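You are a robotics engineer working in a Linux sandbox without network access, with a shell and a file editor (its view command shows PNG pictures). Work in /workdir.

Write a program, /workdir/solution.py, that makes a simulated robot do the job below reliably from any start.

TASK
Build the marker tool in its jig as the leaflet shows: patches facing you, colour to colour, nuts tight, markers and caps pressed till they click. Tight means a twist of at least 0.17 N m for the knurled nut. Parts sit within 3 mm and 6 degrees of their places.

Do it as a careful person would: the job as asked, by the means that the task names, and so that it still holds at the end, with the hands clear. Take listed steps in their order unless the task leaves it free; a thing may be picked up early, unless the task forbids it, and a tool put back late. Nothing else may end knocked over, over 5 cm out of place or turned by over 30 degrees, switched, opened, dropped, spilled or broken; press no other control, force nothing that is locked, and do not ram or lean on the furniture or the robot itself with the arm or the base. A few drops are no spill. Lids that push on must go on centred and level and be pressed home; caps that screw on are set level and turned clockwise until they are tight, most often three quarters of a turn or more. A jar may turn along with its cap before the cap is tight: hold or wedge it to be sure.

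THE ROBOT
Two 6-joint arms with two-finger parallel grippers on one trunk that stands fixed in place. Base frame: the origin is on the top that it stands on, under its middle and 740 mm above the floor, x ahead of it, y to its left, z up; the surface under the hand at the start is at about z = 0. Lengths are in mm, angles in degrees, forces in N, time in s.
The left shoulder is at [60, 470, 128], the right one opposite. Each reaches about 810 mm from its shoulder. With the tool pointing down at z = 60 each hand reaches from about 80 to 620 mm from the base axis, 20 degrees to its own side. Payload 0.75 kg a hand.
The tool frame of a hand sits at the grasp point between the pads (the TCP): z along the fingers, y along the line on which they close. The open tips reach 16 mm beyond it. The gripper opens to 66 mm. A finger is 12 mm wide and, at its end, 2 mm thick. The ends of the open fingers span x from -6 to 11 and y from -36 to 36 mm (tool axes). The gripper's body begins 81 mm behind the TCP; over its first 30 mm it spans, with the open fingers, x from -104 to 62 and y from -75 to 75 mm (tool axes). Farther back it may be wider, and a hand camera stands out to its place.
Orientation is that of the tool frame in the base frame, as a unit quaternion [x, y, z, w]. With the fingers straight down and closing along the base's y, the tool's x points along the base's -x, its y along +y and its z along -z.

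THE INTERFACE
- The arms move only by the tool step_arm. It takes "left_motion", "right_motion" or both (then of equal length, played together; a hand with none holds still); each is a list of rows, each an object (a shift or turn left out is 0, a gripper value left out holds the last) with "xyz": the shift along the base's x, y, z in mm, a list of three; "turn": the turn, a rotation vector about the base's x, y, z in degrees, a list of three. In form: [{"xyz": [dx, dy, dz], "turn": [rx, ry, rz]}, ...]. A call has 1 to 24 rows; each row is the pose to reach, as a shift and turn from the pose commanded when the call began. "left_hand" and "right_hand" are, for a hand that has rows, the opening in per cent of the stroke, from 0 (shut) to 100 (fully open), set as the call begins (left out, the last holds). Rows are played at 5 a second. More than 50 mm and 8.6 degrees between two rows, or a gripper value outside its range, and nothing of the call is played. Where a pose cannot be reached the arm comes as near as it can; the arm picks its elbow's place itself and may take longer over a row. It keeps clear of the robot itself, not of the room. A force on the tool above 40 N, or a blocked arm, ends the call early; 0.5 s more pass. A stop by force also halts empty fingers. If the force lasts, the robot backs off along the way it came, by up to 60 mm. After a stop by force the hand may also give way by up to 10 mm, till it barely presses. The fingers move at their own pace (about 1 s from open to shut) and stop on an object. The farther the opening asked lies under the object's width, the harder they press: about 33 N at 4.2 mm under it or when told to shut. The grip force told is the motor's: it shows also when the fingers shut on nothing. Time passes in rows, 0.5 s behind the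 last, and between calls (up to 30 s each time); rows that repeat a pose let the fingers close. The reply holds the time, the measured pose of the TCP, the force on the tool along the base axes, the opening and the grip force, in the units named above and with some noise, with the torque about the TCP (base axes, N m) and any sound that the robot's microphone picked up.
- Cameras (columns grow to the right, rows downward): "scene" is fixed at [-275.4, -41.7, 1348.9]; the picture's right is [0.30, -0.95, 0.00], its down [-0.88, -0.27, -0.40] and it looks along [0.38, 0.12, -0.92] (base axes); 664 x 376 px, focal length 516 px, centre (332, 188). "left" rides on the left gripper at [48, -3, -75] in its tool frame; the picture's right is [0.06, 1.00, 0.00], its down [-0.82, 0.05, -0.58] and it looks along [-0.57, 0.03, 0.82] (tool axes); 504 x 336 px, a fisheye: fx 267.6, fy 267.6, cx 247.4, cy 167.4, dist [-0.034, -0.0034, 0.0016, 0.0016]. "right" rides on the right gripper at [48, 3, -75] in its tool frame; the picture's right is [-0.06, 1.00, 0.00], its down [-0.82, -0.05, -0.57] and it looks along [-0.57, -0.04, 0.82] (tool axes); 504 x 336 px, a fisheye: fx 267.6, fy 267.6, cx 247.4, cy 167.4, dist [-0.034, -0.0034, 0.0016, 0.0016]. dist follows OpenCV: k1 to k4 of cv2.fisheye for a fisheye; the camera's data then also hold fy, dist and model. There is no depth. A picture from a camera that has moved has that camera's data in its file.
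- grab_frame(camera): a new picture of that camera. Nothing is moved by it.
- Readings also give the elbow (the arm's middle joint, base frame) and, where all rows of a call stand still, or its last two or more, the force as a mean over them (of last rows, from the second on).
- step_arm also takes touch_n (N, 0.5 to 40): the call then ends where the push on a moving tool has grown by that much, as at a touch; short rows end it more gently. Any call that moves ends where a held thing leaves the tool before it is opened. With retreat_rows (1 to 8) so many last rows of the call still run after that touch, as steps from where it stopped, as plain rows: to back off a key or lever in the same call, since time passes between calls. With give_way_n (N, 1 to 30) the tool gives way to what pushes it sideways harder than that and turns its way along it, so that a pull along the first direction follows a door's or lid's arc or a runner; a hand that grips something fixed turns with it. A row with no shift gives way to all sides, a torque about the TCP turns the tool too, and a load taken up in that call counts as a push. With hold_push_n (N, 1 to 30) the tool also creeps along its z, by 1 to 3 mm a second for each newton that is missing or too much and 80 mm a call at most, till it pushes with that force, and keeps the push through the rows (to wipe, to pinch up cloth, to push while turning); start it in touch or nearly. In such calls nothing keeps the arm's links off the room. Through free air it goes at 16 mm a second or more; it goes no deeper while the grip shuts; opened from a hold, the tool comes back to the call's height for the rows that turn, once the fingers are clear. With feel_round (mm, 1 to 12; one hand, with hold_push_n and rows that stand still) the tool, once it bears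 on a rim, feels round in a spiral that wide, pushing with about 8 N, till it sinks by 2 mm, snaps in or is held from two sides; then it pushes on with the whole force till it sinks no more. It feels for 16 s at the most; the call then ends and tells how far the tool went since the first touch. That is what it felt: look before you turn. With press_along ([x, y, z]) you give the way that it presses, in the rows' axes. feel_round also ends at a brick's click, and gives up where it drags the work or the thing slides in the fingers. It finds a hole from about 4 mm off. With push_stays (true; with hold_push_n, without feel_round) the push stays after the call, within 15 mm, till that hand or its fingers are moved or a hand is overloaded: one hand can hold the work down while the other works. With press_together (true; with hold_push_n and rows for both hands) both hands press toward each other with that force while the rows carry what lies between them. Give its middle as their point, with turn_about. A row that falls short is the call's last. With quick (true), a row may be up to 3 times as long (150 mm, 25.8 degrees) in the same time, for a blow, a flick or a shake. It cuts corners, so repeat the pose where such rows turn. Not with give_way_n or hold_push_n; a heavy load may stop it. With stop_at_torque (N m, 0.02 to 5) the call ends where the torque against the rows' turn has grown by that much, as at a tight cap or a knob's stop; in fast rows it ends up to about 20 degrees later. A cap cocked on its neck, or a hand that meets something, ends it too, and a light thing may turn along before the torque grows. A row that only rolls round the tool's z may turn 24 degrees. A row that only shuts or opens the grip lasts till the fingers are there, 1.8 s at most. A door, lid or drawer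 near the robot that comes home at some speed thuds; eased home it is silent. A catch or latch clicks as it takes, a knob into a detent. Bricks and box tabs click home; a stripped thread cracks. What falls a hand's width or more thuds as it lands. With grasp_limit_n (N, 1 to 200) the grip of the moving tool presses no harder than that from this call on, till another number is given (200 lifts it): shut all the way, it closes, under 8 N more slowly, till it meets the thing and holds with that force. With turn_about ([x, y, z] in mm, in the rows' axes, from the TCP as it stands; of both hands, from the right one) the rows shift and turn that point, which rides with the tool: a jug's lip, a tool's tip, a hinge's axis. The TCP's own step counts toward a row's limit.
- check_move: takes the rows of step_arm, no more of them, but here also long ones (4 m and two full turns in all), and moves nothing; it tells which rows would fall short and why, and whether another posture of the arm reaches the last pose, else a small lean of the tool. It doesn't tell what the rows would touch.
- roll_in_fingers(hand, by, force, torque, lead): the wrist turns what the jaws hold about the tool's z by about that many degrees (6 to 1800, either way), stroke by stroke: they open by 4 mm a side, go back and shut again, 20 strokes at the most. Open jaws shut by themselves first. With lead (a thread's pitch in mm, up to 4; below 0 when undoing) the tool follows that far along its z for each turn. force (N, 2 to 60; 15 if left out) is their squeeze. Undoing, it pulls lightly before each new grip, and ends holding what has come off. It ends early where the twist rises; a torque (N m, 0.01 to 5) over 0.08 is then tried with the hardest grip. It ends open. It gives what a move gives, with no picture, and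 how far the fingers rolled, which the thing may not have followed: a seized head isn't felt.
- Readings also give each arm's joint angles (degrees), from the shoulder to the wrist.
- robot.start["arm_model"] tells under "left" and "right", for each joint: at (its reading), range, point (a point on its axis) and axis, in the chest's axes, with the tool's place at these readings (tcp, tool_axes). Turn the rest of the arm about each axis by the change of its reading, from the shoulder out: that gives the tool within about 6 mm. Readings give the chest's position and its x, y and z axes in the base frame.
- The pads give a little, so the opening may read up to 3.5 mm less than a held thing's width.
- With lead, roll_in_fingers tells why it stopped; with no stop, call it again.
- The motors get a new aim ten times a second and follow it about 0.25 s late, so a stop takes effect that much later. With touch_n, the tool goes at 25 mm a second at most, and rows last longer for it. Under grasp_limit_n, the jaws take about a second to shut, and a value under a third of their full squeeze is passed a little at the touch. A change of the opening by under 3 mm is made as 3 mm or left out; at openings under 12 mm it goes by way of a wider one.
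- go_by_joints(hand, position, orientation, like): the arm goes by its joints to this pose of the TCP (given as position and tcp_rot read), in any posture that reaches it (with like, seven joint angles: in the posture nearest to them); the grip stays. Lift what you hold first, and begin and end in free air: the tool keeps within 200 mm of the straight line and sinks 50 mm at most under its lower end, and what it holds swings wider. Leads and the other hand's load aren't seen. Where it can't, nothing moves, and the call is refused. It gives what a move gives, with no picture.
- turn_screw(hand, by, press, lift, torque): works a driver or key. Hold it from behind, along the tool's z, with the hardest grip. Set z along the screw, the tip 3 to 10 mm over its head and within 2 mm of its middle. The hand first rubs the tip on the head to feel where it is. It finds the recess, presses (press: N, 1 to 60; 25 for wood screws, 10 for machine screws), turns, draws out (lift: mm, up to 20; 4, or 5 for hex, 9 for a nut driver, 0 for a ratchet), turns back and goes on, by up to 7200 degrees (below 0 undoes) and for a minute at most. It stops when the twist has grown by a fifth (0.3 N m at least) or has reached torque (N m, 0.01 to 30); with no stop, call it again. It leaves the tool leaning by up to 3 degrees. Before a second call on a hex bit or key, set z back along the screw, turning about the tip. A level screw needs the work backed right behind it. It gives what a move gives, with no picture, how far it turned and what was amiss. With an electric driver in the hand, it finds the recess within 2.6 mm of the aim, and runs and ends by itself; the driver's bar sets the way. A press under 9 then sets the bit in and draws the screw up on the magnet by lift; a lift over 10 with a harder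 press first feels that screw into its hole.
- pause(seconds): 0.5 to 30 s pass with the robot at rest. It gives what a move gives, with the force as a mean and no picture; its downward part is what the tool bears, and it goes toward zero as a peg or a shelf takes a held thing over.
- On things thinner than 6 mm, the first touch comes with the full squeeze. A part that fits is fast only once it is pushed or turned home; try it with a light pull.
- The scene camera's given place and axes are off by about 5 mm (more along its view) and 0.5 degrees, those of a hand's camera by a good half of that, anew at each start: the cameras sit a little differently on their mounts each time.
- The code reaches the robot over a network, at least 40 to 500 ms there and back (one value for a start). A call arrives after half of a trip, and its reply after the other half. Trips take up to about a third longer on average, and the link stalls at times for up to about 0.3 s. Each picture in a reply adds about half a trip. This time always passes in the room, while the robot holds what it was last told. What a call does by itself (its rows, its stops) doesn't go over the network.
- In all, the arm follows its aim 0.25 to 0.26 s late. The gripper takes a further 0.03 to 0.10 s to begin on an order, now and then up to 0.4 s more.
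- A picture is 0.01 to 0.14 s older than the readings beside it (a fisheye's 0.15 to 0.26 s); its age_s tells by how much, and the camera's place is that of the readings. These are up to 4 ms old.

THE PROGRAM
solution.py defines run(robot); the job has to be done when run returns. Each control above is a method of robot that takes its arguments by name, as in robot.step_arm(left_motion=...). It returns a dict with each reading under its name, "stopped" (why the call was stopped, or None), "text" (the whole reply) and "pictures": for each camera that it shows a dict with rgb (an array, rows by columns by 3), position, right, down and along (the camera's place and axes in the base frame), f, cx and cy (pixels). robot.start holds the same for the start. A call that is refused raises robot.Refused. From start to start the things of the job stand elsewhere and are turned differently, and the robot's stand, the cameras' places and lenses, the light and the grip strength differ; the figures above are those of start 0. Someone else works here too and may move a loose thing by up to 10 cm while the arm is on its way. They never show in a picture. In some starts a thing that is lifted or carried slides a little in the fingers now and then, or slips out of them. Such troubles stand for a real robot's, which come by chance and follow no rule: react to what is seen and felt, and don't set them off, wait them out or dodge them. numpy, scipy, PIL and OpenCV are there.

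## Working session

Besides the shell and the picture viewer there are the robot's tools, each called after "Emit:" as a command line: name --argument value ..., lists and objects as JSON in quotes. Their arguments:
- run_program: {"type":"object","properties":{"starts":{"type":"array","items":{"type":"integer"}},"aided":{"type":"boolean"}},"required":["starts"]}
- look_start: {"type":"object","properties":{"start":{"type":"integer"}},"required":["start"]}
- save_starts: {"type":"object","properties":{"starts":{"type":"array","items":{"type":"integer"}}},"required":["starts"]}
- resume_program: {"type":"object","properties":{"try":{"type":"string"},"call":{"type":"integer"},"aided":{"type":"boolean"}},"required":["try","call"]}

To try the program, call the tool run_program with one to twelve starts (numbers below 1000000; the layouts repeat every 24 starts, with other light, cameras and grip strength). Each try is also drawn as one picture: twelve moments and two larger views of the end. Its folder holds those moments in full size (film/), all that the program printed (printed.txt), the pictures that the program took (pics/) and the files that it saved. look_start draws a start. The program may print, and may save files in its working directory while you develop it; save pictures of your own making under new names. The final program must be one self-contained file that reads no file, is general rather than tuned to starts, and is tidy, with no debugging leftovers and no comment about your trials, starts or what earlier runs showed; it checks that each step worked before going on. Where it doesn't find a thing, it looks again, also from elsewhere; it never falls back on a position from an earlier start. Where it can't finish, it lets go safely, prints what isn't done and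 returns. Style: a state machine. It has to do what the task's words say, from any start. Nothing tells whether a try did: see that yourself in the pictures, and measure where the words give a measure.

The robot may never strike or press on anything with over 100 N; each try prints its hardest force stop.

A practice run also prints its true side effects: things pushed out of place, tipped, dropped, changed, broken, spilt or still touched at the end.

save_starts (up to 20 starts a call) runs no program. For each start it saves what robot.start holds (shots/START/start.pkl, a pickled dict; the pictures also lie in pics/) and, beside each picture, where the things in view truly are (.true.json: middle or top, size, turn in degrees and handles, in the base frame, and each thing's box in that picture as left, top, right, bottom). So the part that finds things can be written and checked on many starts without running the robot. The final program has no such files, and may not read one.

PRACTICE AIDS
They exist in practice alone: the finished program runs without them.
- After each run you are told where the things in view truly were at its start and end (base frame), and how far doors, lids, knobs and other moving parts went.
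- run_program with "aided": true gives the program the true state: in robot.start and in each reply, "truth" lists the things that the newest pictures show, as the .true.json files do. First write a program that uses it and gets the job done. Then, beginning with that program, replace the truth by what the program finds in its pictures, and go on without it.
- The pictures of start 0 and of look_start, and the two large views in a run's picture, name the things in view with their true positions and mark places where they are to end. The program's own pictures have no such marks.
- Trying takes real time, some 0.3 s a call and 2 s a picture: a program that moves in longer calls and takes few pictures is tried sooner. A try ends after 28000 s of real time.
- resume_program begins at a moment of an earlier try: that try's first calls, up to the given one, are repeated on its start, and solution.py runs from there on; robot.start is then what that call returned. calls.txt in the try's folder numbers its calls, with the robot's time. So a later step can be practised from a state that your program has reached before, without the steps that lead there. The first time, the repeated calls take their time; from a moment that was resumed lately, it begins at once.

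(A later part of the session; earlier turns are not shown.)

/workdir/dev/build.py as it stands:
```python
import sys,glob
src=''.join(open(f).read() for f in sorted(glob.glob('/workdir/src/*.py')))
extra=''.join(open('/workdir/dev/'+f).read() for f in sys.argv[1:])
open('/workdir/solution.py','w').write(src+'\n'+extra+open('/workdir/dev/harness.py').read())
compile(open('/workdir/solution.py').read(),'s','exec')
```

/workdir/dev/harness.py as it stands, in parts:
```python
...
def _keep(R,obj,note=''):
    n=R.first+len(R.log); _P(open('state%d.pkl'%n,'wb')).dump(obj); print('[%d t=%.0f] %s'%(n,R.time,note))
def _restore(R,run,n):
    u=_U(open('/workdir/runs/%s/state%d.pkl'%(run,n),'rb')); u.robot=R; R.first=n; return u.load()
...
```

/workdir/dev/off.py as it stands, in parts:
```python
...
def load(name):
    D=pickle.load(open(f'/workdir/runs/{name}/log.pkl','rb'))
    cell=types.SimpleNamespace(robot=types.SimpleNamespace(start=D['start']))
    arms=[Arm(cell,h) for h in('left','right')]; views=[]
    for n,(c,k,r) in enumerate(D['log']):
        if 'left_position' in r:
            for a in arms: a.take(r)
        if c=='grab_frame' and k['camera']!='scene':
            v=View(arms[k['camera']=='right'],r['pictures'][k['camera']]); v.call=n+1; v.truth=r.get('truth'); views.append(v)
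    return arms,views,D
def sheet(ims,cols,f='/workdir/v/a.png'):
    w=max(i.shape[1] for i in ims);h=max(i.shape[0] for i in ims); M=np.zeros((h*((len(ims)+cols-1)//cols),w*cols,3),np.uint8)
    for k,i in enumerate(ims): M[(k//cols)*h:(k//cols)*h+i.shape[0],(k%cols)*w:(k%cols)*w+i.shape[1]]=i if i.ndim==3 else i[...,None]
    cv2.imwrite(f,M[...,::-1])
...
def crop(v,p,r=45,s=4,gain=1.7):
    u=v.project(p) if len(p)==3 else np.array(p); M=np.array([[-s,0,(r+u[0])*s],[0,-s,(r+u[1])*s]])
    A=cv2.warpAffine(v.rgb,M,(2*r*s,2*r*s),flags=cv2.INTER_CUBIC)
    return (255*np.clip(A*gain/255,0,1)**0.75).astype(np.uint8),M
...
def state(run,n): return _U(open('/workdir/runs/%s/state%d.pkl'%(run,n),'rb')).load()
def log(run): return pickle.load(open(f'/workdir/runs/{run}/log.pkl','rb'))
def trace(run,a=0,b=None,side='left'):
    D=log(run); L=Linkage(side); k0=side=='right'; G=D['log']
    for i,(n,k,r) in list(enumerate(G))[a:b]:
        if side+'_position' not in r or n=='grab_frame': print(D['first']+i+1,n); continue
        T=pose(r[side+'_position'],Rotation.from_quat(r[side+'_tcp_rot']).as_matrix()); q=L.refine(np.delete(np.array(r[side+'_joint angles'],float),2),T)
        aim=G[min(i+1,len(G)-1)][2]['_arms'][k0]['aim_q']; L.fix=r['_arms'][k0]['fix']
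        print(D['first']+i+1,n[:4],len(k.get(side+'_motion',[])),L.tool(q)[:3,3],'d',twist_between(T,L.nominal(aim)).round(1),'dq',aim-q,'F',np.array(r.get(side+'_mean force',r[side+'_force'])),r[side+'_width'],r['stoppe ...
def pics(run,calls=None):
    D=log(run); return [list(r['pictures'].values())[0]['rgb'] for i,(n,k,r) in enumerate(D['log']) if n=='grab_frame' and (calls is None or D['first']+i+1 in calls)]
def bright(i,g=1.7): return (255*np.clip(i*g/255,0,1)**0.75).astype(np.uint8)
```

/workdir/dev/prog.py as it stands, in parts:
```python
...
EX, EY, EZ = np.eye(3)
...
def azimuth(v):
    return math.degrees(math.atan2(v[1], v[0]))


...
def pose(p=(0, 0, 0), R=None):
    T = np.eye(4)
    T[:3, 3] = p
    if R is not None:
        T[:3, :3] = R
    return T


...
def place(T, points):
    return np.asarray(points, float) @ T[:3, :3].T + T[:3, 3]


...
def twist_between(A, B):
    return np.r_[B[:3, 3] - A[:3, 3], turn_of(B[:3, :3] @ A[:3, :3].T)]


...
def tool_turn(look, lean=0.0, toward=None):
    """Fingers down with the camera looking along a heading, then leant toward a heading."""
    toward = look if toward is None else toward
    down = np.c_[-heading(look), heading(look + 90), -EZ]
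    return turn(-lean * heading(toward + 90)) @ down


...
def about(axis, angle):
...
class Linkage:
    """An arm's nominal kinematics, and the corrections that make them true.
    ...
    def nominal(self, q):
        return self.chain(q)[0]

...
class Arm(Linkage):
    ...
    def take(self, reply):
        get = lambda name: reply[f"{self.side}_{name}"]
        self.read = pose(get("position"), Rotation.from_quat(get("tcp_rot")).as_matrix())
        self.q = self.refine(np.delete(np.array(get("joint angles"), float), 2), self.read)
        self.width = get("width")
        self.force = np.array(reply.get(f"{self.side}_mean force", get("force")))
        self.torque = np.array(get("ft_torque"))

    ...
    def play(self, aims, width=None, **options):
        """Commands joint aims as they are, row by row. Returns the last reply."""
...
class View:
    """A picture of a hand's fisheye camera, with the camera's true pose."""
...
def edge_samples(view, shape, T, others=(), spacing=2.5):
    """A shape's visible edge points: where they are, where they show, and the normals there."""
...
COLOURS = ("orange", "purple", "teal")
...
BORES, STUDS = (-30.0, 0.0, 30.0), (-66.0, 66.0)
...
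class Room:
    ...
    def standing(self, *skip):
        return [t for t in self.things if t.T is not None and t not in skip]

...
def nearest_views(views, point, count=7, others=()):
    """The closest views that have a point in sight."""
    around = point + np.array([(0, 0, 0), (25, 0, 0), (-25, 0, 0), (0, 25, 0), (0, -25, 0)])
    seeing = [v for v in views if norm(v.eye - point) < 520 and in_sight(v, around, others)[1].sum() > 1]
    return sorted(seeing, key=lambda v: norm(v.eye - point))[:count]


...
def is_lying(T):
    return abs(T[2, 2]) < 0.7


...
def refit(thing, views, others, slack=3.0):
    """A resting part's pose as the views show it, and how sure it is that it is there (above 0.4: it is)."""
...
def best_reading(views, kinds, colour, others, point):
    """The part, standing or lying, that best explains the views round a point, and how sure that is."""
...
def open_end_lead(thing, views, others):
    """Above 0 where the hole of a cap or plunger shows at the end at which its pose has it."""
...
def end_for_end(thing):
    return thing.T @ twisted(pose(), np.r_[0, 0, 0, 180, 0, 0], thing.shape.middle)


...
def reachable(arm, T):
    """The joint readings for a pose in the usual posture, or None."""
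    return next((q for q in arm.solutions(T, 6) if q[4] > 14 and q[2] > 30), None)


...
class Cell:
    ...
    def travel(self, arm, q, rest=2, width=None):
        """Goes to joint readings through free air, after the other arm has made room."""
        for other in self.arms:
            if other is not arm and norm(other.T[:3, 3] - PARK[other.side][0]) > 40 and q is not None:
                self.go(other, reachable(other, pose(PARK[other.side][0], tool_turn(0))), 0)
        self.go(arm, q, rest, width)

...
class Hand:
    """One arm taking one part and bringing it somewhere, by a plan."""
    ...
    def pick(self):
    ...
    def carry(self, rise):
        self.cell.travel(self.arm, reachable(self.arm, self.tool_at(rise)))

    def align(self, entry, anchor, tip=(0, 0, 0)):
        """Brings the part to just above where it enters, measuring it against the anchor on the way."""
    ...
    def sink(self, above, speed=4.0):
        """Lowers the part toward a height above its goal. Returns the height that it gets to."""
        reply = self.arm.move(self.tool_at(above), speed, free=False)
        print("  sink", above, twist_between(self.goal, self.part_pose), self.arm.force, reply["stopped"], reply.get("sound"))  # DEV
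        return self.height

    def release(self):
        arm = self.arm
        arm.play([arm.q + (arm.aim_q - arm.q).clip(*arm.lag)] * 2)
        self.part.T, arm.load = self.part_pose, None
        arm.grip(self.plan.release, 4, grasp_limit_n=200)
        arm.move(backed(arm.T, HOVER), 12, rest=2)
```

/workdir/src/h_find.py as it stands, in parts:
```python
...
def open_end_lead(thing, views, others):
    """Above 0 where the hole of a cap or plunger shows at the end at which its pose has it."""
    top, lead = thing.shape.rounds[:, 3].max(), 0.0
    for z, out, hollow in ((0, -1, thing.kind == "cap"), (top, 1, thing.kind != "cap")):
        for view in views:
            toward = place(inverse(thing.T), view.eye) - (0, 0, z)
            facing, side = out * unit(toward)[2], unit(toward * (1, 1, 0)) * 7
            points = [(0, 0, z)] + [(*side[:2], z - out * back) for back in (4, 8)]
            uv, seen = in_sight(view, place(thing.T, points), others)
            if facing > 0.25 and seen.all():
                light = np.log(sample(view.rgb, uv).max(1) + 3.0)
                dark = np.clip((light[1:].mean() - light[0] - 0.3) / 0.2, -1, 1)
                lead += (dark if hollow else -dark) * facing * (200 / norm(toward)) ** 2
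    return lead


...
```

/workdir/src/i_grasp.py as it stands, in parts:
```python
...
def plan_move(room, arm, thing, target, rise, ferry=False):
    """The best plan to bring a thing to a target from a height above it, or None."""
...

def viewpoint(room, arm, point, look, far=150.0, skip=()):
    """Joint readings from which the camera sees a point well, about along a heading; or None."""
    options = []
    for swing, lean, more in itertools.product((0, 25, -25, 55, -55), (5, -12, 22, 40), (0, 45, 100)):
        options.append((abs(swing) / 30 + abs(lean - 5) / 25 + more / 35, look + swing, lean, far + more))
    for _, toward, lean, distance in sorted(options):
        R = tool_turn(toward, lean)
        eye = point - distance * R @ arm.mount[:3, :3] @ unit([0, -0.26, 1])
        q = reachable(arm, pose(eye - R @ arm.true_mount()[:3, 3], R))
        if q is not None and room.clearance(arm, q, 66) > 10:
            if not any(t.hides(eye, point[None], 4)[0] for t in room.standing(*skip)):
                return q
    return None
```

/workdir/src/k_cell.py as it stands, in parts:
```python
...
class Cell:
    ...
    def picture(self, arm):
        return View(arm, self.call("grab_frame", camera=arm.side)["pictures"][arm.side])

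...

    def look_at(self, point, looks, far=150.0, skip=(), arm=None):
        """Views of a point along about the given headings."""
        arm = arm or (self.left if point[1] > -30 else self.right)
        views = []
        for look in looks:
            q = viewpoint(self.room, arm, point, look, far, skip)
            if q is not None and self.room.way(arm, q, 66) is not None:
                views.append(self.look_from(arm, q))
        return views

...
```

View /workdir/v/a.png

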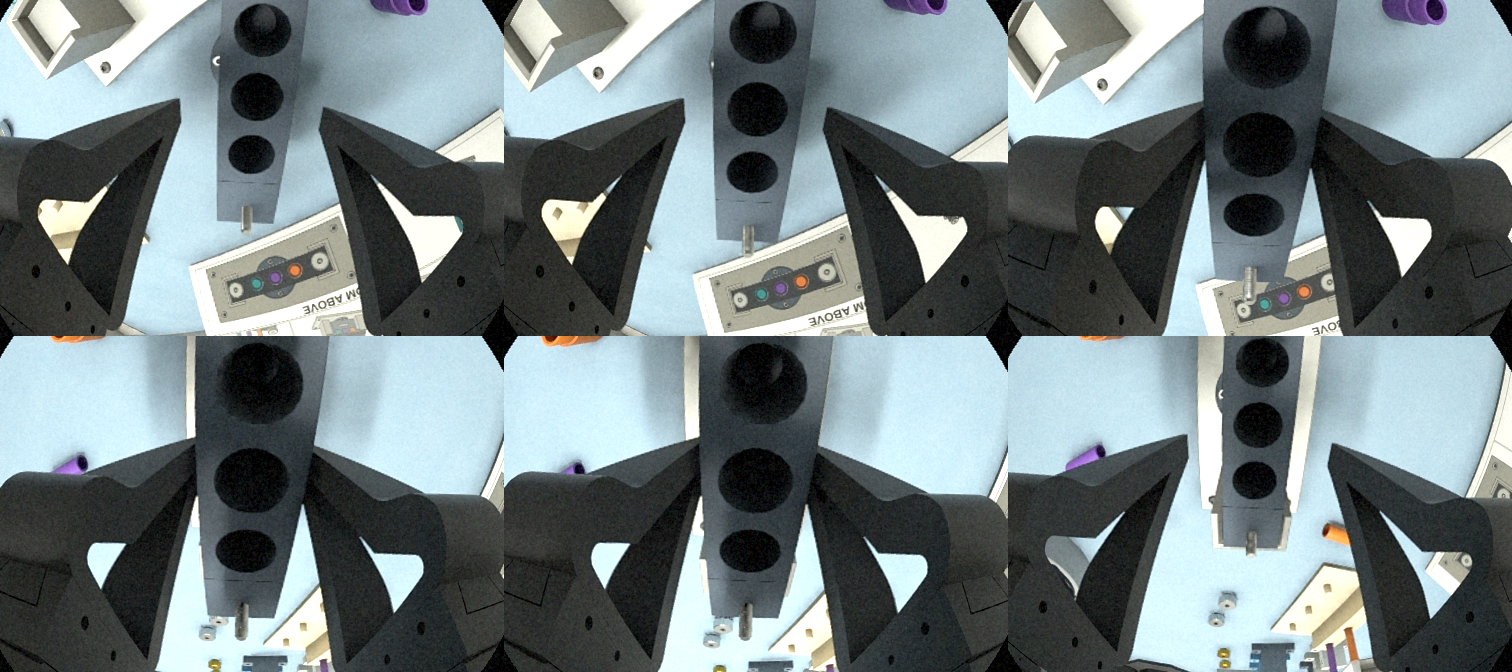

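```bash
cd /workdir; cat > dev/x2.py <<'E'
_LIMIT=500
def run(robot):
    c=_restore(robot,'014_start43',99); robot.cell=c; arm=c.left
    c.travel(arm,reachable(arm,pose((275,212,170),tool_turn(-40))))
    out=[]; base=arm.aim_q.copy()
    amp=np.array([0.8,2.2,1.2,0.8,0.9,0.8])
    seq=np.r_[np.linspace(0,1,9)[1:],[1]*3,np.linspace(1,-1,17)[1:],[-1]*3,np.linspace(-1,1,17)[1:]]
    for mask in ([1,1,0,0,0,0],[0,0,1,1,0,0],[0,0,0,0,1,1]):
        for s in seq:
            r=arm.play([base+amp*mask*s]); out.append(np.r_[r['time_s'],arm.aim_q-base,arm.q-base,arm.force])
        arm.play([base]*2)
    _pk.dump(np.array(out),open('probe.pkl','wb'))
E
python3 dev/build.py x2.py
```

```text
(no output)
```

Emit:
resume_program --try "014_start43" --call 99

```text
start 43: the program ran to its end; ended at 310 s after 142 calls; force stops 0; side effects: none; picture: runs/015_start43/film.png
truly, at the start (base frame, mm): tool housing middle [368.0, 206.0, 49.0], turned -38.0 degrees; retaining plate middle [312.0, 497.0, 21.0], turned -88.0 degrees; coil spring middle [193.0, 495.0, 10.0], turned 87.0 degrees; orange plunger middle [157.0, 275.0, 25.0], turned 104.0 degrees; coil spring middle [417.0, 457.0, 15.0], turned 174.0 degrees; purple plunger middle [372.0, 315.0, 25.0], turned -138.0 degrees; coil spring middle [492.0, 497.0, 15.0], turned -133.0 degrees; teal plunger middle [182.0, 417.0, 25.0], turned 27.0 degrees; orange marker middle [418.0, -76.0, 69.0], turned 74.0 degrees; orange marker cap middle [372.0, 76.0, 8.0], turned -20.0 degrees; purple marker middle [404.0, -126.0, 69.0], turned 74.0 degrees; purple marker cap middle [107.0, 155.0, 8.0], turned -159.0 degrees; teal marker middle [433.0, -26.0, 69.0], turned 74.0 degrees; teal marker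 cap middle [165.0, 100.0, 8.0], turned -32.0 degrees; knurled nut middle [229.0, -99.0, 8.0], turned 116.0 degrees; knurled nut middle [247.0, -46.0, 8.0], turned -99.0 degrees
truly, at the end (base frame, mm): tool housing middle [270.0, 215.0, 59.0], turned -90.0 degrees; retaining plate middle [312.0, 497.0, 21.0], turned -88.0 degrees; coil spring middle [193.0, 495.0, 10.0], turned 87.0 degrees; orange plunger middle [157.0, 275.0, 25.0], turned 104.0 degrees; coil spring middle [417.0, 457.0, 15.0], turned 174.0 degrees; purple plunger middle [372.0, 315.0, 25.0], turned -138.0 degrees; teal plunger middle [182.0, 417.0, 25.0], turned 27.0 degrees; orange marker middle [418.0, -76.0, 69.0], turned 74.0 degrees; orange marker cap middle [372.0, 76.0, 8.0], turned -20.0 degrees; purple marker middle [404.0, -126.0, 69.0], turned 74.0 degrees; purple marker cap middle [107.0, 155.0, 8.0], turned -159.0 degrees; teal marker middle [433.0, -26.0, 69.0], turned 74.0 degrees; teal marker cap middle [165.0, 100.0, 8.0], turned -32.0 degrees; knurled nut middle [229.0, -99.0, 8.0], turned 116.0 degrees; knurled nut middle [247.0, -46.0, 8.0], turned -99.0 degrees; clamp bar middle [368.0, -541.0, 8.0], turned -91.0 degrees
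real 41 s cpu 1 s
```

```bash
cd /workdir/dev; cat >> off.py <<'E'
def plot(curves,w=420,h=320,title=''):
    A=np.full((h,w,3),255,np.uint8); al=np.vstack([np.c_[x,y] for x,y in curves]); lo,hi=al.min(0),al.max(0); hi=np.maximum(hi,lo+1e-6)
    f=lambda p:np.c_[20+(p[:,0]-lo[0])/(hi[0]-lo[0])*(w-40),h-20-(p[:,1]-lo[1])/(hi[1]-lo[1])*(h-50)].astype(np.int32)
    for k,(x,y) in enumerate(curves):
        P=f(np.c_[x,y]); col=[(200,0,0),(0,130,0),(0,0,220),(200,120,0),(150,0,150),(0,150,150)][k%6]; cv2.polylines(A,[P],False,col,1,cv2.LINE_AA)
        for p in P: cv2.circle(A,tuple(map(int,p)),2,col,-1)
    cv2.putText(A,'%s x %.2f..%.2f y %.2f..%.2f'%(title,lo[0],hi[0],lo[1],hi[1]),(5,15),0,0.45,(0,0,0),1,cv2.LINE_AA); return A
E
python3 -c "
from off import *
o=pickle.load(open(sorted(glob.glob('/workdir/runs/015*/probe.pkl'))[-1],'rb')); n=len(o)//3; print(np.diff(o[:6,0]))
sheet([plot([(o[j//2*n:(j//2+1)*n,1+j],o[j//2*n:(j//2+1)*n,7+j])],title='q%d'%(j+1)) for j in range(6)],3)
print(o[:n,[2,8,9,11,13,14,15]])"
```

```text
[0.8 0.8 0.8 0.8 0.8]
[[ 0.28  1.52  0.55 -0.18  1.6  -3.   -1.7 ]
 [ 0.55  1.52  0.51 -0.14  2.8  -3.1  -1.1 ]
 [ 0.83  1.44  0.51 -0.04 -1.8   4.1  -5.2 ]
 [ 1.1   1.47  0.45 -0.02  0.2   1.6  -1.8 ]
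 [ 1.38  1.48  0.42 -0.01 -2.9   2.3  -2.5 ]
 [ 1.65  1.4   0.51 -0.16 -0.1   2.    1.5 ]
 [ 1.93  1.41  0.48 -0.14 -4.2   6.5  -2.1 ]
 [ 2.2   1.56  0.39 -0.1  -1.5   2.7   1.3 ]
 [ 2.2   1.54  0.43 -0.22 -1.48  2.53  2.62]
 [ 2.2   1.54  0.44 -0.24 -1.22  1.82  2.31]
 [ 2.2   1.55  0.46 -0.26 -1.24  2.17  2.23]
 [ 1.93  1.56  0.44 -0.26 -3.8   5.9  -2.  ]
 [ 1.65  1.56  0.45 -0.   -4.4   5.5  -3.5 ]
 [ 1.38  1.6   0.38  0.16 -2.6   2.5  -2.4 ]
 [ 1.1   1.61  0.31  0.24 -0.8   1.3  -2.3 ]
 [ 0.83  1.63  0.27  0.    2.7  -4.5   0.7 ]
 [ 0.55  1.58  0.39 -0.12  2.7  -5.5   0.  ]
 [ 0.28  1.57  0.38 -0.1   3.5  -7.   -0.7 ]
 [ 0.    1.19  0.36 -0.16  6.2  -7.9   2.  ]
 [-0.28  1.06  0.37 -0.15  2.7  -5.6  -2.2 ]
 [-0.55  0.58  0.45 -0.21  4.8  -6.9  -0.5 ]
 [-0.83  0.55  0.33 -0.06  3.   -5.4  -2.3 ]
 [-1.1   0.05  0.41 -0.15  5.5  -7.    0.8 ]
 [-1.38 -0.01  0.4  -0.14  3.2  -4.8  -2.3 ]
 [-1.65 -0.39  0.34  0.04  4.3  -5.   -2.3 ]
 [-1.93 -0.59  0.35  0.08  3.2  -4.8  -4.  ]
 [-2.2  -1.04  0.36  0.07  3.8  -6.5  -1.  ]
 [-2.2  -1.03  0.31  0.15  4.13 -6.   -0.57]
 [-2.2  -1.04  0.29  0.17  4.12 -6.1  -1.06]
 [-2.2  -1.05  0.29  0.19  4.14 -5.75 -0.59]
 [-1.93 -1.11  0.34 -0.    5.4  -4.8   0.7 ]
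 [-1.65 -1.05  0.31  0.01  1.6  -3.    0.  ]
 [-1.38 -1.14  0.41 -0.04  0.7   0.5  -2.  ]
 [-1.1  -1.14  0.42 -0.04  3.3  -3.    3.  ]
 [-0.83 -1.16  0.41  0.08 -2.8   4.6  -2.1 ]
 [-0.55 -1.16  0.41  0.08  0.    0.1   2.8 ]
 [-0.28 -1.12  0.39 -0.26  0.2   1.1   4.3 ]
 [ 0.   -0.69  0.36 -0.24 -0.7   3.2   0.7 ]
 [ 0.28 -0.41  0.45 -0.3  -0.7   3.2   1.2 ]
 [ 0.55 -0.19  0.35 -0.17 -0.4   2.    2.6 ]
 [ 0.83  0.09  0.48 -0.26 -0.7   2.9   0.7 ]
 [ 1.1   0.44  0.38 -0.15 -1.2   2.3   2.  ]
 [ 1.38  0.61  0.46 -0.2  -2.1   3.5   0.  ]
 [ 1.65  0.93  0.4  -0.16 -1.7   2.    2.9 ]
 [ 1.93  1.18  0.49 -0.23 -1.    3.1   2.7 ]
 [ 2.2   1.46  0.48 -0.19 -1.5   3.5   1.  ]]
```

View /workdir/v/a.png

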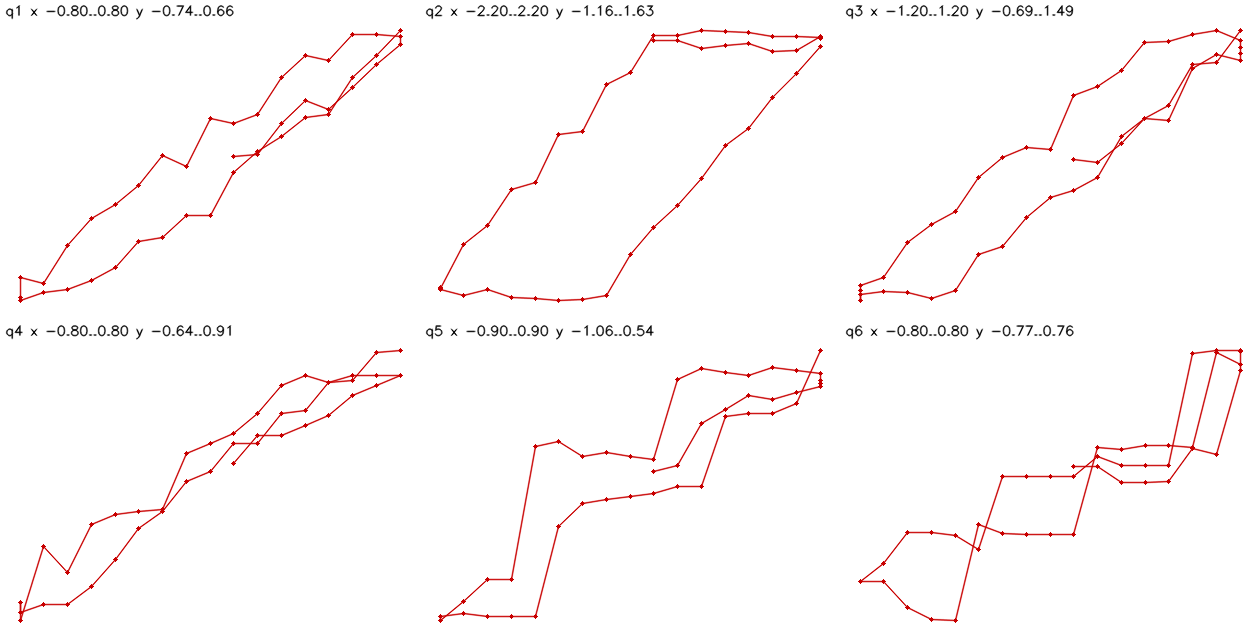

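```bash
cd /workdir/dev; python3 -c "
from off import *
o=pickle.load(open(sorted(glob.glob('/workdir/runs/015*/probe.pkl'))[-1],'rb')); n=len(o)//3
D=log('015_start43'); base=D['log'][1][2]['_arms'][0]['aim_q']; L=Linkage('left'); T0=L.nominal(base); print(base)
for r in list(o[2*n:2*n+30])+list(o[n+10:n+28]): print(r[1:7],r[7:13],twist_between(T0,L.nominal(base+r[1:7]))[:3],twist_between(T0,L.nominal(base+r[7:13])))
"
```

```text
[ 50.48  -4.8  104.18  -0.52  79.3    8.85]
[0.   0.   0.   0.   0.11 0.1 ] [-0.05  0.39  1.11  0.52 -0.18  0.11] [-0.25  0.3  -0.01] [-3.62  2.11 -8.03  0.69  1.23  0.25]
[0.   0.   0.   0.   0.22 0.2 ] [-0.05  0.38  1.08  0.52 -0.14  0.11] [-0.5   0.61 -0.02] [-3.62  2.11 -7.83  0.69  1.23  0.25]
[0.   0.   0.   0.   0.34 0.3 ] [-0.07  0.36  1.07  0.37  0.11  0.01] [-0.75  0.91 -0.02] [-3.72  3.11 -7.63  0.95  1.26  0.15]
[0.   0.   0.   0.   0.45 0.4 ] [-0.07  0.37  0.98  0.37  0.19  0.01] [-1.    1.21 -0.03] [-3.62  3.01 -7.23  0.95  1.26  0.15]
[0.   0.   0.   0.   0.56 0.5 ] [-0.06  0.42  0.84  0.37  0.27  0.02] [-1.25  1.52 -0.04] [-3.42  2.71 -6.83  0.95  1.26  0.15]
[0.   0.   0.   0.   0.67 0.6 ] [-0.07  0.36  0.87  0.47  0.24  0.2 ] [-1.5   1.82 -0.04] [-3.72  2.61 -6.63  0.84  1.3   0.36]
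[0.   0.   0.   0.   0.79 0.7 ] [-0.15  0.37  0.82  0.47  0.28  0.17] [-1.75  2.12 -0.04] [-3.32  2.81 -6.43  0.84  1.3   0.4 ]
[0.  0.  0.  0.  0.9 0.8] [-0.08  0.38  0.79  0.21  0.32  0.65] [-2.    2.43 -0.05] [-2.92  3.11 -6.33  1.01  1.11  0.76]
[0.  0.  0.  0.  0.9 0.8] [-0.08  0.38  0.78  0.21  0.34  0.75] [-2.    2.43 -0.05] [-2.92  3.11 -6.23  1.01  1.11  0.87]
[0.  0.  0.  0.  0.9 0.8] [-0.08  0.37  0.76  0.21  0.36  0.75] [-2.    2.43 -0.05] [-2.92  3.11 -6.13  1.01  1.11  0.87]
[0.  0.  0.  0.  0.9 0.8] [-0.07  0.38  0.71  0.21  0.4   0.76] [-2.    2.43 -0.05] [-2.92  3.01 -5.93  1.01  1.11  0.87]
[0.   0.   0.   0.   0.79 0.7 ] [-0.07  0.38  0.7   0.21  0.42  0.76] [-1.75  2.12 -0.04] [-2.92  3.01 -5.83  1.01  1.11  0.87]
[0.   0.   0.   0.   0.67 0.6 ] [-0.09  0.34  0.71  0.21  0.43  0.74] [-1.5   1.82 -0.04] [-2.92  3.21 -5.73  1.01  1.11  0.87]
[0.   0.   0.   0.   0.56 0.5 ] [-0.09  0.3   0.75  0.31  0.39  0.11] [-1.25  1.52 -0.04] [-3.22  3.01 -5.63  0.91  1.15  0.25]
[0.   0.   0.   0.   0.45 0.4 ] [-0.09  0.29  0.73  0.31  0.41  0.11] [-1.    1.21 -0.03] [-3.22  3.01 -5.53  0.91  1.15  0.25]
[0.   0.   0.   0.   0.34 0.3 ] [-0.09  0.32  0.69  0.31  0.43  0.11] [-0.75  0.91 -0.02] [-3.12  2.91 -5.43  0.91  1.15  0.25]
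[0.   0.   0.   0.   0.22 0.2 ] [-0.04  0.26  0.71  0.26  0.36  0.16] [-0.5   0.61 -0.02] [-3.12  2.81 -5.23  0.87  1.04  0.25]
[0.   0.   0.   0.   0.11 0.1 ] [-0.14  0.26  0.72  0.39 -0.11  0.05] [-0.25  0.3  -0.01] [-2.02  1.61 -5.23  0.42  0.84  0.25]
[0. 0. 0. 0. 0. 0.] [-0.14  0.25  0.7   0.39 -0.09  0.05] [0. 0. 0.] [-2.02  1.61 -5.13  0.42  0.84  0.25]
[ 0.    0.    0.    0.   -0.11 -0.1 ] [-0.14  0.28  0.65  0.39 -0.07  0.05] [ 0.25 -0.3   0.01] [-1.92  1.51 -5.03  0.42  0.84  0.25]
[ 0.    0.    0.    0.   -0.22 -0.2 ] [-0.06  0.26  0.66  0.23 -0.09  0.05] [ 0.5  -0.61  0.02] [-1.82  1.51 -4.93  0.49  0.7   0.14]
[ 0.    0.    0.    0.   -0.34 -0.3 ] [-0.08  0.31  0.56  0.39 -0.01 -0.37] [ 0.75 -0.91  0.03] [-2.02  1.11 -4.73  0.43  0.84 -0.22]
[ 0.    0.    0.    0.   -0.45 -0.4 ] [-0.01  0.25  0.55  0.33 -0.04 -0.29] [ 1.   -1.21  0.04] [-2.12  0.91 -4.33  0.39  0.73 -0.22]
[ 0.    0.    0.    0.   -0.56 -0.5 ] [-0.    0.18  0.64  0.29 -0.82 -0.27] [ 1.25 -1.52  0.05] [-0.62 -0.79 -4.33 -0.18  0.21 -0.22]
[ 0.    0.    0.    0.   -0.67 -0.6 ] [-0.    0.18  0.64  0.29 -0.82 -0.27] [ 1.5  -1.82  0.07] [-0.62 -0.79 -4.33 -0.18  0.21 -0.22]
[ 0.    0.    0.    0.   -0.79 -0.7 ] [ 0.06  0.28  0.57  0.23 -0.95 -0.45] [ 1.74 -2.12  0.08] [-0.22 -1.59 -4.53 -0.22  0.11 -0.48]
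[ 0.   0.   0.   0.  -0.9 -0.8] [ 0.1   0.21  0.64  0.18 -1.06 -0.55] [ 1.99 -2.43  0.1 ] [-0.22 -1.59 -4.53 -0.26 -0.   -0.63]
[ 0.   0.   0.   0.  -0.9 -0.8] [ 0.1   0.21  0.63  0.18 -1.04 -0.55] [ 1.99 -2.43  0.1 ] [-0.22 -1.59 -4.43 -0.26 -0.   -0.63]
[ 0.   0.   0.   0.  -0.9 -0.8] [ 0.1   0.21  0.63  0.18 -1.04 -0.55] [ 1.99 -2.43  0.1 ] [-0.22 -1.59 -4.43 -0.26 -0.   -0.63]
[ 0.   0.   0.   0.  -0.9 -0.8] [ 0.1   0.21  0.63  0.18 -1.04 -0.55] [ 1.99 -2.43  0.1 ] [-0.22 -1.59 -4.43 -0.26 -0.   -0.63]
[0.  0.  1.2 0.8 0.  0. ] [ 0.03  0.89  1.41  0.76 -0.32 -0.07] [-5.48  2.33 -6.25] [ -4.92   1.61 -12.43   1.05   1.83   0.04]
[0.   0.   1.05 0.7  0.   0.  ] [ 0.04  0.86  1.48  0.76 -0.36 -0.06] [-4.79  2.03 -5.47] [ -5.12   1.71 -12.63   1.05   1.83   0.04]
[0.  0.  0.9 0.6 0.  0. ] [ 0.04  0.85  1.45  0.76 -0.33 -0.06] [-4.1   1.74 -4.7 ] [ -5.12   1.71 -12.43   1.05   1.83   0.04]
[0.   0.   0.75 0.5  0.   0.  ] [ 0.05  0.86  1.4   0.72 -0.13 -0.08] [-3.41  1.44 -3.92] [ -5.32   2.11 -12.23   1.2    1.9   -0.  ]
[0.  0.  0.6 0.4 0.  0. ] [ 0.04  0.79  1.39  0.76 -0.2  -0.11] [-2.73  1.15 -3.14] [ -5.22   1.91 -11.73   1.05   1.83  -0.  ]
[0.   0.   0.45 0.3  0.   0.  ] [ 0.05  0.8   1.16  0.7  -0.08 -0.08] [-2.04  0.86 -2.36] [ -4.72   1.51 -10.63   1.01   1.73  -0.  ]
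[0.  0.  0.3 0.2 0.  0. ] [-0.02  0.79  1.03  0.54  0.01 -0.08] [-1.36  0.57 -1.58] [-3.82  1.91 -9.93  1.07  1.58  0.04]
[0.   0.   0.15 0.1  0.   0.  ] [ 0.07  0.76  0.96  0.43 -0.09  0.03] [-0.68  0.29 -0.79] [-3.52  1.31 -9.43  0.99  1.36  0.04]
[0. 0. 0. 0. 0. 0.] [ 0.01  0.79  0.53  0.37  0.22 -0.02] [0. 0. 0.] [-2.52  1.01 -7.33  0.95  1.26  0.04]
[ 0.    0.   -0.15 -0.1   0.    0.  ] [0.04 0.74 0.54 0.31 0.15 0.02] [ 0.68 -0.28  0.79] [-2.42  0.91 -7.13  0.91  1.15  0.04]
[ 0.   0.  -0.3 -0.2  0.   0. ] [-0.    0.72  0.46 -0.    0.16  0.04] [ 1.36 -0.57  1.58] [-1.22  1.51 -6.63  1.04  0.85  0.04]
[ 0.    0.   -0.45 -0.3   0.    0.  ] [ 0.02  0.68  0.3  -0.02  0.11  0.02] [ 2.03 -0.85  2.38] [-0.72  0.81 -5.53  0.85  0.68 -0.  ]
[ 0.   0.  -0.6 -0.4  0.   0. ] [ 0.06  0.68  0.03 -0.03  0.13  0.1 ] [ 2.71 -1.13  3.18] [-0.12 -0.19 -4.13  0.66  0.51  0.04]
[ 0.    0.   -0.75 -0.5   0.    0.  ] [ 0.04  0.67 -0.08 -0.09  0.14  0.09] [ 3.38 -1.4   3.98] [ 0.38 -0.29 -3.53  0.62  0.4   0.04]
[ 0.   0.  -0.9 -0.6  0.   0. ] [ 0.01  0.65 -0.22 -0.37  0.07  0.07] [ 4.05 -1.68  4.78] [ 1.78 -0.29 -2.63  0.61  0.04  0.  ]
[ 0.    0.   -1.05 -0.7   0.    0.  ] [-0.01  0.68 -0.5  -0.22  0.11 -0.08] [ 4.72 -1.95  5.59] [ 2.18 -1.39 -1.33  0.35  0.01 -0.11]
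[ 0.   0.  -1.2 -0.8  0.   0. ] [ 0.03  0.69 -0.58 -0.64  0.14  0.03] [ 5.39 -2.23  6.39] [ 3.28 -0.79 -1.03  0.59 -0.33 -0.1 ]
[ 0.   0.  -1.2 -0.8  0.   0. ] [-0.01  0.67 -0.61 -0.54  0.13 -0.03] [ 5.39 -2.23  6.39] [ 3.28 -0.99 -0.73  0.49 -0.28 -0.11]
```

```bash
cd /workdir/dev; cat >> off.py <<'E'
def views_of(run,c):
    """views of a run's pictures, by call number, with the calibration of cell c"""
    D=log(run); out={}
    for i,(n,k,r) in enumerate(D['log']):
        if 'left_position' in r:
            for a in c.arms: a.take(r)
        if n=='grab_frame': out[D['first']+i+1]=View(c.arms[k['camera']=='right'],r['pictures'][k['camera']])
    return out
def drawn(v,th,r=45,s=4,gain=1.7,T=None):
    T=th.T if T is None else T; A,M=crop(v,place(T,th.shape.middle),r,s,gain)
    for u in edge_samples(v,th.shape,T,spacing=2.5)[1]: cv2.circle(A,tuple(int(x) for x in M@np.r_[u,1]),1,(255,0,0),-1)
    return A
E
cat > t22.py <<'E'
from off import *
c=state('014_start43',72); V=list(views_of('014_start43',c).values()); ims=[]
P=lambda k,col=None:[p for p in c.parts if p.kind==k and p.colour==col]
for i,p in enumerate(P('spring')+[P('cap',col)[0] for col in COLOURS]):
    vs=V[2*i:2*i+2]; O=c.room.standing(p); t=time.time()
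    th,s=best_reading(vs,(p.kind,),p.colour,O,p.middle*(1,1,0)); print(th,th.middle,is_lying(th.T),s,time.time()-t); th.T,s=refit(th,vs,O); print('   ',th.middle,s)
    if p.colour:
        l=open_end_lead(th,vs,O); print(l,open_end_lead(th,nearest_views(c.views,th.middle,9,O),O))
        if l<0: th.T=end_for_end(th)
    ims+=[drawn(v,th,50,3) for v in vs]
sheet(ims,4)
E
python3 t22.py
```

```text
spring [497. 498.  15.] False 0.7242105007967891 0.17340898513793945
    [496.6 498.   15. ] 0.734591417126409
spring [421. 459.  15.] False 0.7284047705742553 0.184417724609375
    [421.4 457.6  15. ] 0.7233202148943864
spring [198.  496.   10.2] True 0.723058396972639 0.19235467910766602
    [198.  496.4  10.2] 0.7202498354080158
orange cap [376.38  76.03   8.45] True 0.8825218271226932 0.20441102981567383
    [376.39  76.03   8.46] 0.8826406635995386
-0.8747406466733441 -0.7075294740283782
purple cap [111.53 154.58   7.8 ] True 0.7934425092570561 0.22375702857971191
    [111.53 154.58   7.81] 0.7934731370003847
0.028118377152450247 -0.4700020598304503
teal cap [169.67  99.84   7.72] True 0.8346936979410371 0.2589430809020996
    [169.67  99.84   7.72] 0.834659090153339
-0.39695867087129044 0.598685322067706
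```

View /workdir/v/a.png

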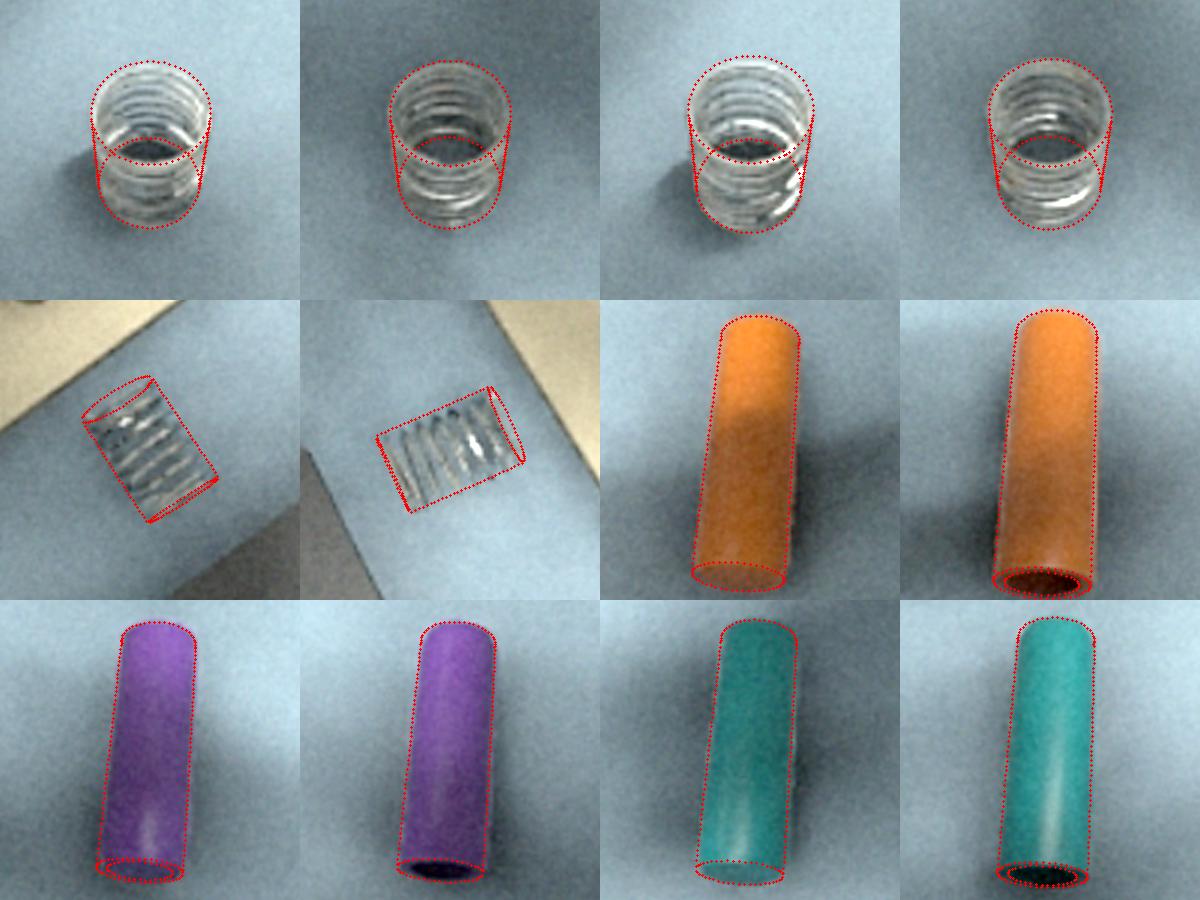

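```bash
cd /workdir; python3 - <<'E'
s=open('src/h_find.py').read()
s=s.replace('''            points = [(0, 0, z)] + [(*side[:2], z - out * back) for back in (4, 8)]
''','''            points = [(0, 0, z)] + [(*(about(2, a) @ side)[:2], z - out * 5) for a in (-40, 0, 40)]
''').replace('''(light[1:].mean() - light[0] - 0.3) / 0.2''','''(light[1:].min() - light[0] - 0.4) / 0.25''')
open('src/h_find.py','w').write(s)
s=open('src/i_grasp.py').read()
s=s.replace('''def viewpoint(room, arm, point, look, far=150.0, skip=()):''','''def viewpoint(room, arm, point, look, far, skip, slant):''').replace('abs(lean - 5) / 25','abs(lean - slant) / 25')
open('src/i_grasp.py','w').write(s)
s=open('src/k_cell.py').read()
s=s.replace('skip=(), arm=None):','skip=(), slant=5, arm=None):').replace('look, far, skip)','look, far, skip, slant)')
open('src/k_cell.py','w').write(s)
E
cat > dev/x1.py <<'E'
_LIMIT=500
def run(robot):
    c=_restore(robot,'014_start43',99); robot.cell=c; room=c.room; H=c.housing
    P=lambda k,col=None:[p for p in c.parts if p.kind==k and p.colour==col]
    vs=c.look_at(H.middle+30*EZ,(-50,50),170,[H,c.jig],22); T,s=refit(H,vs,room.standing(H)); print(twist_between(c.jig.T,T),s); H.T=T
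    for p,x in zip(P('spring')[:2],BORES):
        a=azimuth(p.middle-c.left.shoulder); vs=c.look_at(p.middle,(a-50,a+50),skip=[p],slant=22)
        p.T=best_reading(vs,('spring',),None,room.standing(p),p.middle*(1,1,0))[0].T
        goal=H.T@pose((x,0,80-15)); plan=plan_move(room,c.left,p,goal,45); h=Hand(c,p,plan)
        h.pick(); h.carry(45); h.align(15,H); h.sink(9); h.sink(0); h.release(); c.picture(c.left); p.T=None
        _keep(robot,c,'spring')
    for col,x in zip(COLOURS[:2],BORES):
        p=P('plunger',col)[0]
        goal=H.T@pose((x,0,80-28)); plan=plan_move(room,c.left,p,goal,60); h=Hand(c,p,plan)
        h.pick(); h.carry(60); h.align(28,H); _keep(robot,(c,h),'aligned')
        if h.sink(21)>24.5:
            r=c.left.play([c.left.aim_q]*2,hold_push_n=8,feel_round=4); print(r['text']); print(h.height)
        h.sink(0); h.release(); c.picture(c.left)
        _keep(robot,c,'plunger')
E
python3 dev/build.py x1.py
```

```text
(no output)
```

Emit:
resume_program --try "014_start43" --call 99

```text
start 43: the program ran to its end; ended at 305 s after 79 calls; force stops 1, the hardest at 40 N; side effects: head plunger orange is still touched; picture: runs/016_start43/film.png
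truly, at the start (base frame, mm): tool housing middle [368.0, 206.0, 49.0], turned -38.0 degrees; retaining plate middle [312.0, 497.0, 21.0], turned -88.0 degrees; coil spring middle [193.0, 495.0, 10.0], turned 87.0 degrees; orange plunger middle [157.0, 275.0, 25.0], turned 104.0 degrees; coil spring middle [417.0, 457.0, 15.0], turned 174.0 degrees; purple plunger middle [372.0, 315.0, 25.0], turned -138.0 degrees; coil spring middle [492.0, 497.0, 15.0], turned -133.0 degrees; teal plunger middle [182.0, 417.0, 25.0], turned 27.0 degrees; orange marker middle [418.0, -76.0, 69.0], turned 74.0 degrees; orange marker cap middle [372.0, 76.0, 8.0], turned -20.0 degrees; purple marker middle [404.0, -126.0, 69.0], turned 74.0 degrees; purple marker cap middle [107.0, 155.0, 8.0], turned -159.0 degrees; teal marker middle [433.0, -26.0, 69.0], turned 74.0 degrees; teal marker cap middle [165.0, 100.0, 8.0], turned -32.0 degrees; knurled nut middle [229.0, -99.0, 8.0], turned 116.0 degrees; knurled nut middle [247.0, -46.0, 8.0], turned -99.0 degrees
truly, at the end (base frame, mm): tool housing middle [270.0, 215.0, 59.0], turned -90.0 degrees; retaining plate middle [312.0, 497.0, 21.0], turned -88.0 degrees; coil spring middle [193.0, 495.0, 10.0], turned 87.0 degrees; orange plunger middle [274.0, 243.0, 132.0], turned 75.0 degrees; purple plunger middle [372.0, 315.0, 25.0], turned -138.0 degrees; coil spring middle [269.0, 247.0, 97.0], turned 167.0 degrees; teal plunger middle [182.0, 417.0, 25.0], turned 27.0 degrees; orange marker middle [418.0, -76.0, 69.0], turned 74.0 degrees; orange marker cap middle [372.0, 76.0, 8.0], turned -20.0 degrees; purple marker middle [404.0, -126.0, 69.0], turned 74.0 degrees; purple marker cap middle [107.0, 155.0, 8.0], turned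 -159.0 degrees; teal marker middle [433.0, -26.0, 69.0], turned 74.0 degrees; teal marker cap middle [165.0, 100.0, 8.0], turned -32.0 degrees; knurled nut middle [229.0, -99.0, 8.0], turned 116.0 degrees; knurled nut middle [247.0, -46.0, 8.0], turned -99.0 degrees; clamp bar middle [368.0, -541.0, 8.0], turned -91.0 degrees
[-0.16 -0.59 10.64 -0.37 -0.04  0.01] 0.9430743873440807
  pick spring [-1.   0.6  0.   0.   0.   0. ] 0.64
  pick spring [0.4 0.  0.  0.  0.  0. ] 0.67
  grip 19.9 [-0.7   0.47  0.12 -0.29  0.    0.16]
  anchor [ 0.54  0.28 -0.26 -0.04 -0.01 -0.24] 0.61
  anchor [ 0.08  0.52 -0.43  0.03  0.   -0.07] 0.63
  aligned True [ 0.03 -0.14 19.11] [-0.1   0.15 -0.39]
  sink 9 [-0.02  0.17 12.01 -0.03 -0.09 -0.4 ] [ 1.   1.5 11.2] None None
  sink 0 [ 0.11  2.24  1.89  0.14 -0.09 -0.41] [-0.5  2.1  9.8] None None
[129 t=241] spring
  pick spring [-1.6  1.   0.   0.   0.   0. ] 0.64
  pick spring [0. 0. 0. 0. 0. 0.] 0.7
  grip 19.6 [ 0.37  0.41  0.38 -0.19  0.14 -0.21]
  anchor [ 0.05  0.11  0.04  0.01  0.05 -0.04] 0.57
  anchor [ 0.04  0.27 -0.13 -0.    0.12  0.02] 0.6
  aligned False [-0.56 -1.38 18.75] [-0.15  0.03 -0.12]
  sink 9 [-0.75 -0.81  9.54 -0.15  0.03 -0.12] [ 0.5 -0.9  4.8] None None
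  sink 0 [-0.93 -0.84  0.12 -0.16  0.03 -0.13] [-0.7 -0.9  4.6] None None
[162 t=285] spring
  pick orange plunger [-0.34  0.1  -1.68 -0.41 -0.06 -0.08] 0.9
  pick orange plunger [-0.1  -0.17  0.35 -0.41  0.04 -0.06] 0.93
  grip 16.8 [-0.92 -0.66  0.08  0.31 -0.19 -0.11]
  hold [ 0.08 -0.32  0.16  0.02  0.02  0.  ] [0.73 0.73 0.38] 16.8
  hold [10.53 -0.28 -2.39  0.31 14.89 -0.06] [0.71 0.45 0.33] 17.1
  anchor [-0.38  0.32 -0.54  0.02  0.03 -0.19] 0.57
Traceback (most recent call last):
  File "solution.py", line 1719, in run
    try: _run0(R)
         ~~~~~^^^
  File "solution.py", line 1676, in run
    h.pick(); h.carry(60); h.align(28,H); _keep(robot,(c,h),'aligned')
                           ~~~~~~~^^^^^^
  File "solution.py", line 1640, in align
    arm.settle(self.tool_at(above), place(arm.hold, tip), side, 2.0, 3)
    ~~~~~~~~~~^^^^^^^^^^^^^^^^^^^^^^^^^^^^^^^^^^^^^^^^^^^^^^^^^^^^^^^^^
  File "solution.py", line 343, in settle
    self.move(T)
    ~~~~~~~~~^^^
  File "solution.py", line 331, in move
    return self.follow(path, speed + 14, **options)
           ~~~~~~~~~~~^^^^^^^^^^^^^^^^^^^^^^^^^^^^^
  File "solution.py", line 302, in follow
    raise Trouble(f"the {self.side} arm was stopped: {reply['stopped']}")
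<run_path>.Trouble: the left arm was stopped: stopped in row 2 (left hand): the force on the tool passed its limit at 40 N (the readings are from after the stop); the commanded pose is now the measured one

real 69 s cpu 7 s
```

```bash
cd /workdir/dev; python3 -c "
from off import *
trace('016_start43',9,31); I=pics('016_start43'); print(len(I)); sheet([bright(i) for i in I[4:10]+I[-3:]],3)"
```

```text
109 grab_frame
110 step 4 [498.04 498.31  53.57] d [ 1.1 -0.  -2.2  0.2  0.4  0.2] dq [ 0.1   0.58 -0.47 -0.21  0.23  0.37] F [ 1.62 -0.68  4.12] 40.0 
111 grab_frame
112 step 4 [497.4  498.3   33.12] d [ 1.9  0.1 -2.2  0.2  0.3 -0. ] dq [ 0.08  0.65 -0.61 -0.2   0.21  0.17] F [2.23 0.45 4.27] 40.0 
113 step 6 [497.5  497.82  30.19] d [1.8 0.6 0.7 0.5 0.  0.1] dq [ 0.16  0.23 -0.54 -0.57  0.3   0.54] F [ 1.97 -0.54  4.17] 19.9 
114 step 7 [496.9  497.83  65.51] d [ 7.   0.9 18.9  0.5 -2.5 -0.1] dq [ 0.09 -1.67 -1.27 -0.36  0.41  0.12] F [ 0.33  0.23 -6.83] 19.9 
115 grab_frame
116 step 14 [278.21 241.75 158.11] d [-1.6  1.8  6.4 -0.6 -1.4 -0.4] dq [ 0.37 -1.67  0.53 -0.61 -0.31  0.1 ] F [ 7.05 -7.27  0.66] 19.6 
117 step 5 [273.06 243.28 135.74] d [ 0.5 -0.5 -3.7  0.6 -0.3 -0.3] dq [ 0.41  0.53  0.16 -0.65 -0.43  0.28] F [0.92 0.19 4.95] 19.6 
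118 step 2 [273.54 243.15 134.03] d [ 1.2 -0.4 -2.7  0.3 -0.5 -0.5] dq [ 0.29  0.28  0.23 -0.64 -0.66  0.04] F [ 0.1 -0.6  4.7] 19.6 
119 grab_frame
120 step 3 [274.25 242.54 129.24] d [ 2.   1.6 -4.5  0.5 -0.5  0.1] dq [ 0.01  0.38  0.5  -0.79 -0.83  0.4 ] F [-0.28 -1.04  4.66] 19.6 
121 step 2 [274.87 243.45 127.14] d [ 1.5  0.6 -3.5  0.4 -0.6 -0.1] dq [ 0.21  0.28  0.4  -0.79 -0.78  0.42] F [-0.3 -0.9  4.6] 19.6 
122 step 2 [275.26 243.74 127.25] d [ 0.6 -0.4  6.8 -1.  -1.8  0. ] dq [ 0.38 -1.61  0.38 -0.66 -0.79  0.61] F [ 4.4 -5.5 -3.2] 19.6 
123 grab_frame
124 step 5 [275.07 244.01 120.15] d [ 0.5 -0.2 -6.8  0.5 -0.3  0.1] dq [ 0.3   0.67  0.66 -0.56 -1.21  0.64] F [ 1.   1.5 11.2] 19.5 
125 step 5 [275.19 245.99 110.03] d [ 0.4 -1.9 -5.7  0.3 -0.3  0.1] dq [ 0.5   0.77  0.32 -0.51 -1.08  0.79] F [-0.5  2.1  9.8] 19.5 
126 step 2 [275.2  246.09 109.63] d [ 0.7 -0.2 -3.1  0.4 -0.5  0. ] dq [ 0.33  0.35  0.26 -0.67 -0.62  0.61] F [-0.2  1.2  4.8] 19.5 
127 step 4 [275.29 246.28 109.62] d [ 0.6 -0.4 -3.1  0.3 -0.5  0. ] dq [ 0.29  0.29  0.32 -0.55 -0.74  0.53] F [ 1.17 -0.1   0.04] 40.5 
128 step 7 [275.71 245.72 154.53] d [ 2.7 -2.3  9.5 -1.1 -1.9  0. ] dq [ 0.35 -1.13 -0.66 -0.65 -0.3   0.56] F [ 1.33 -0.7  -6.14] 40.5 
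129 grab_frame
130 step 11 [412.91 471.63  72.89] d [ 1.4 -0.2 -5.1  0.6  0.1  0.1] dq [ 0.4   0.75  0.1  -0.69 -0.84  0.83] F [ 1.13 -0.86  3.93] 66.0 
22
```

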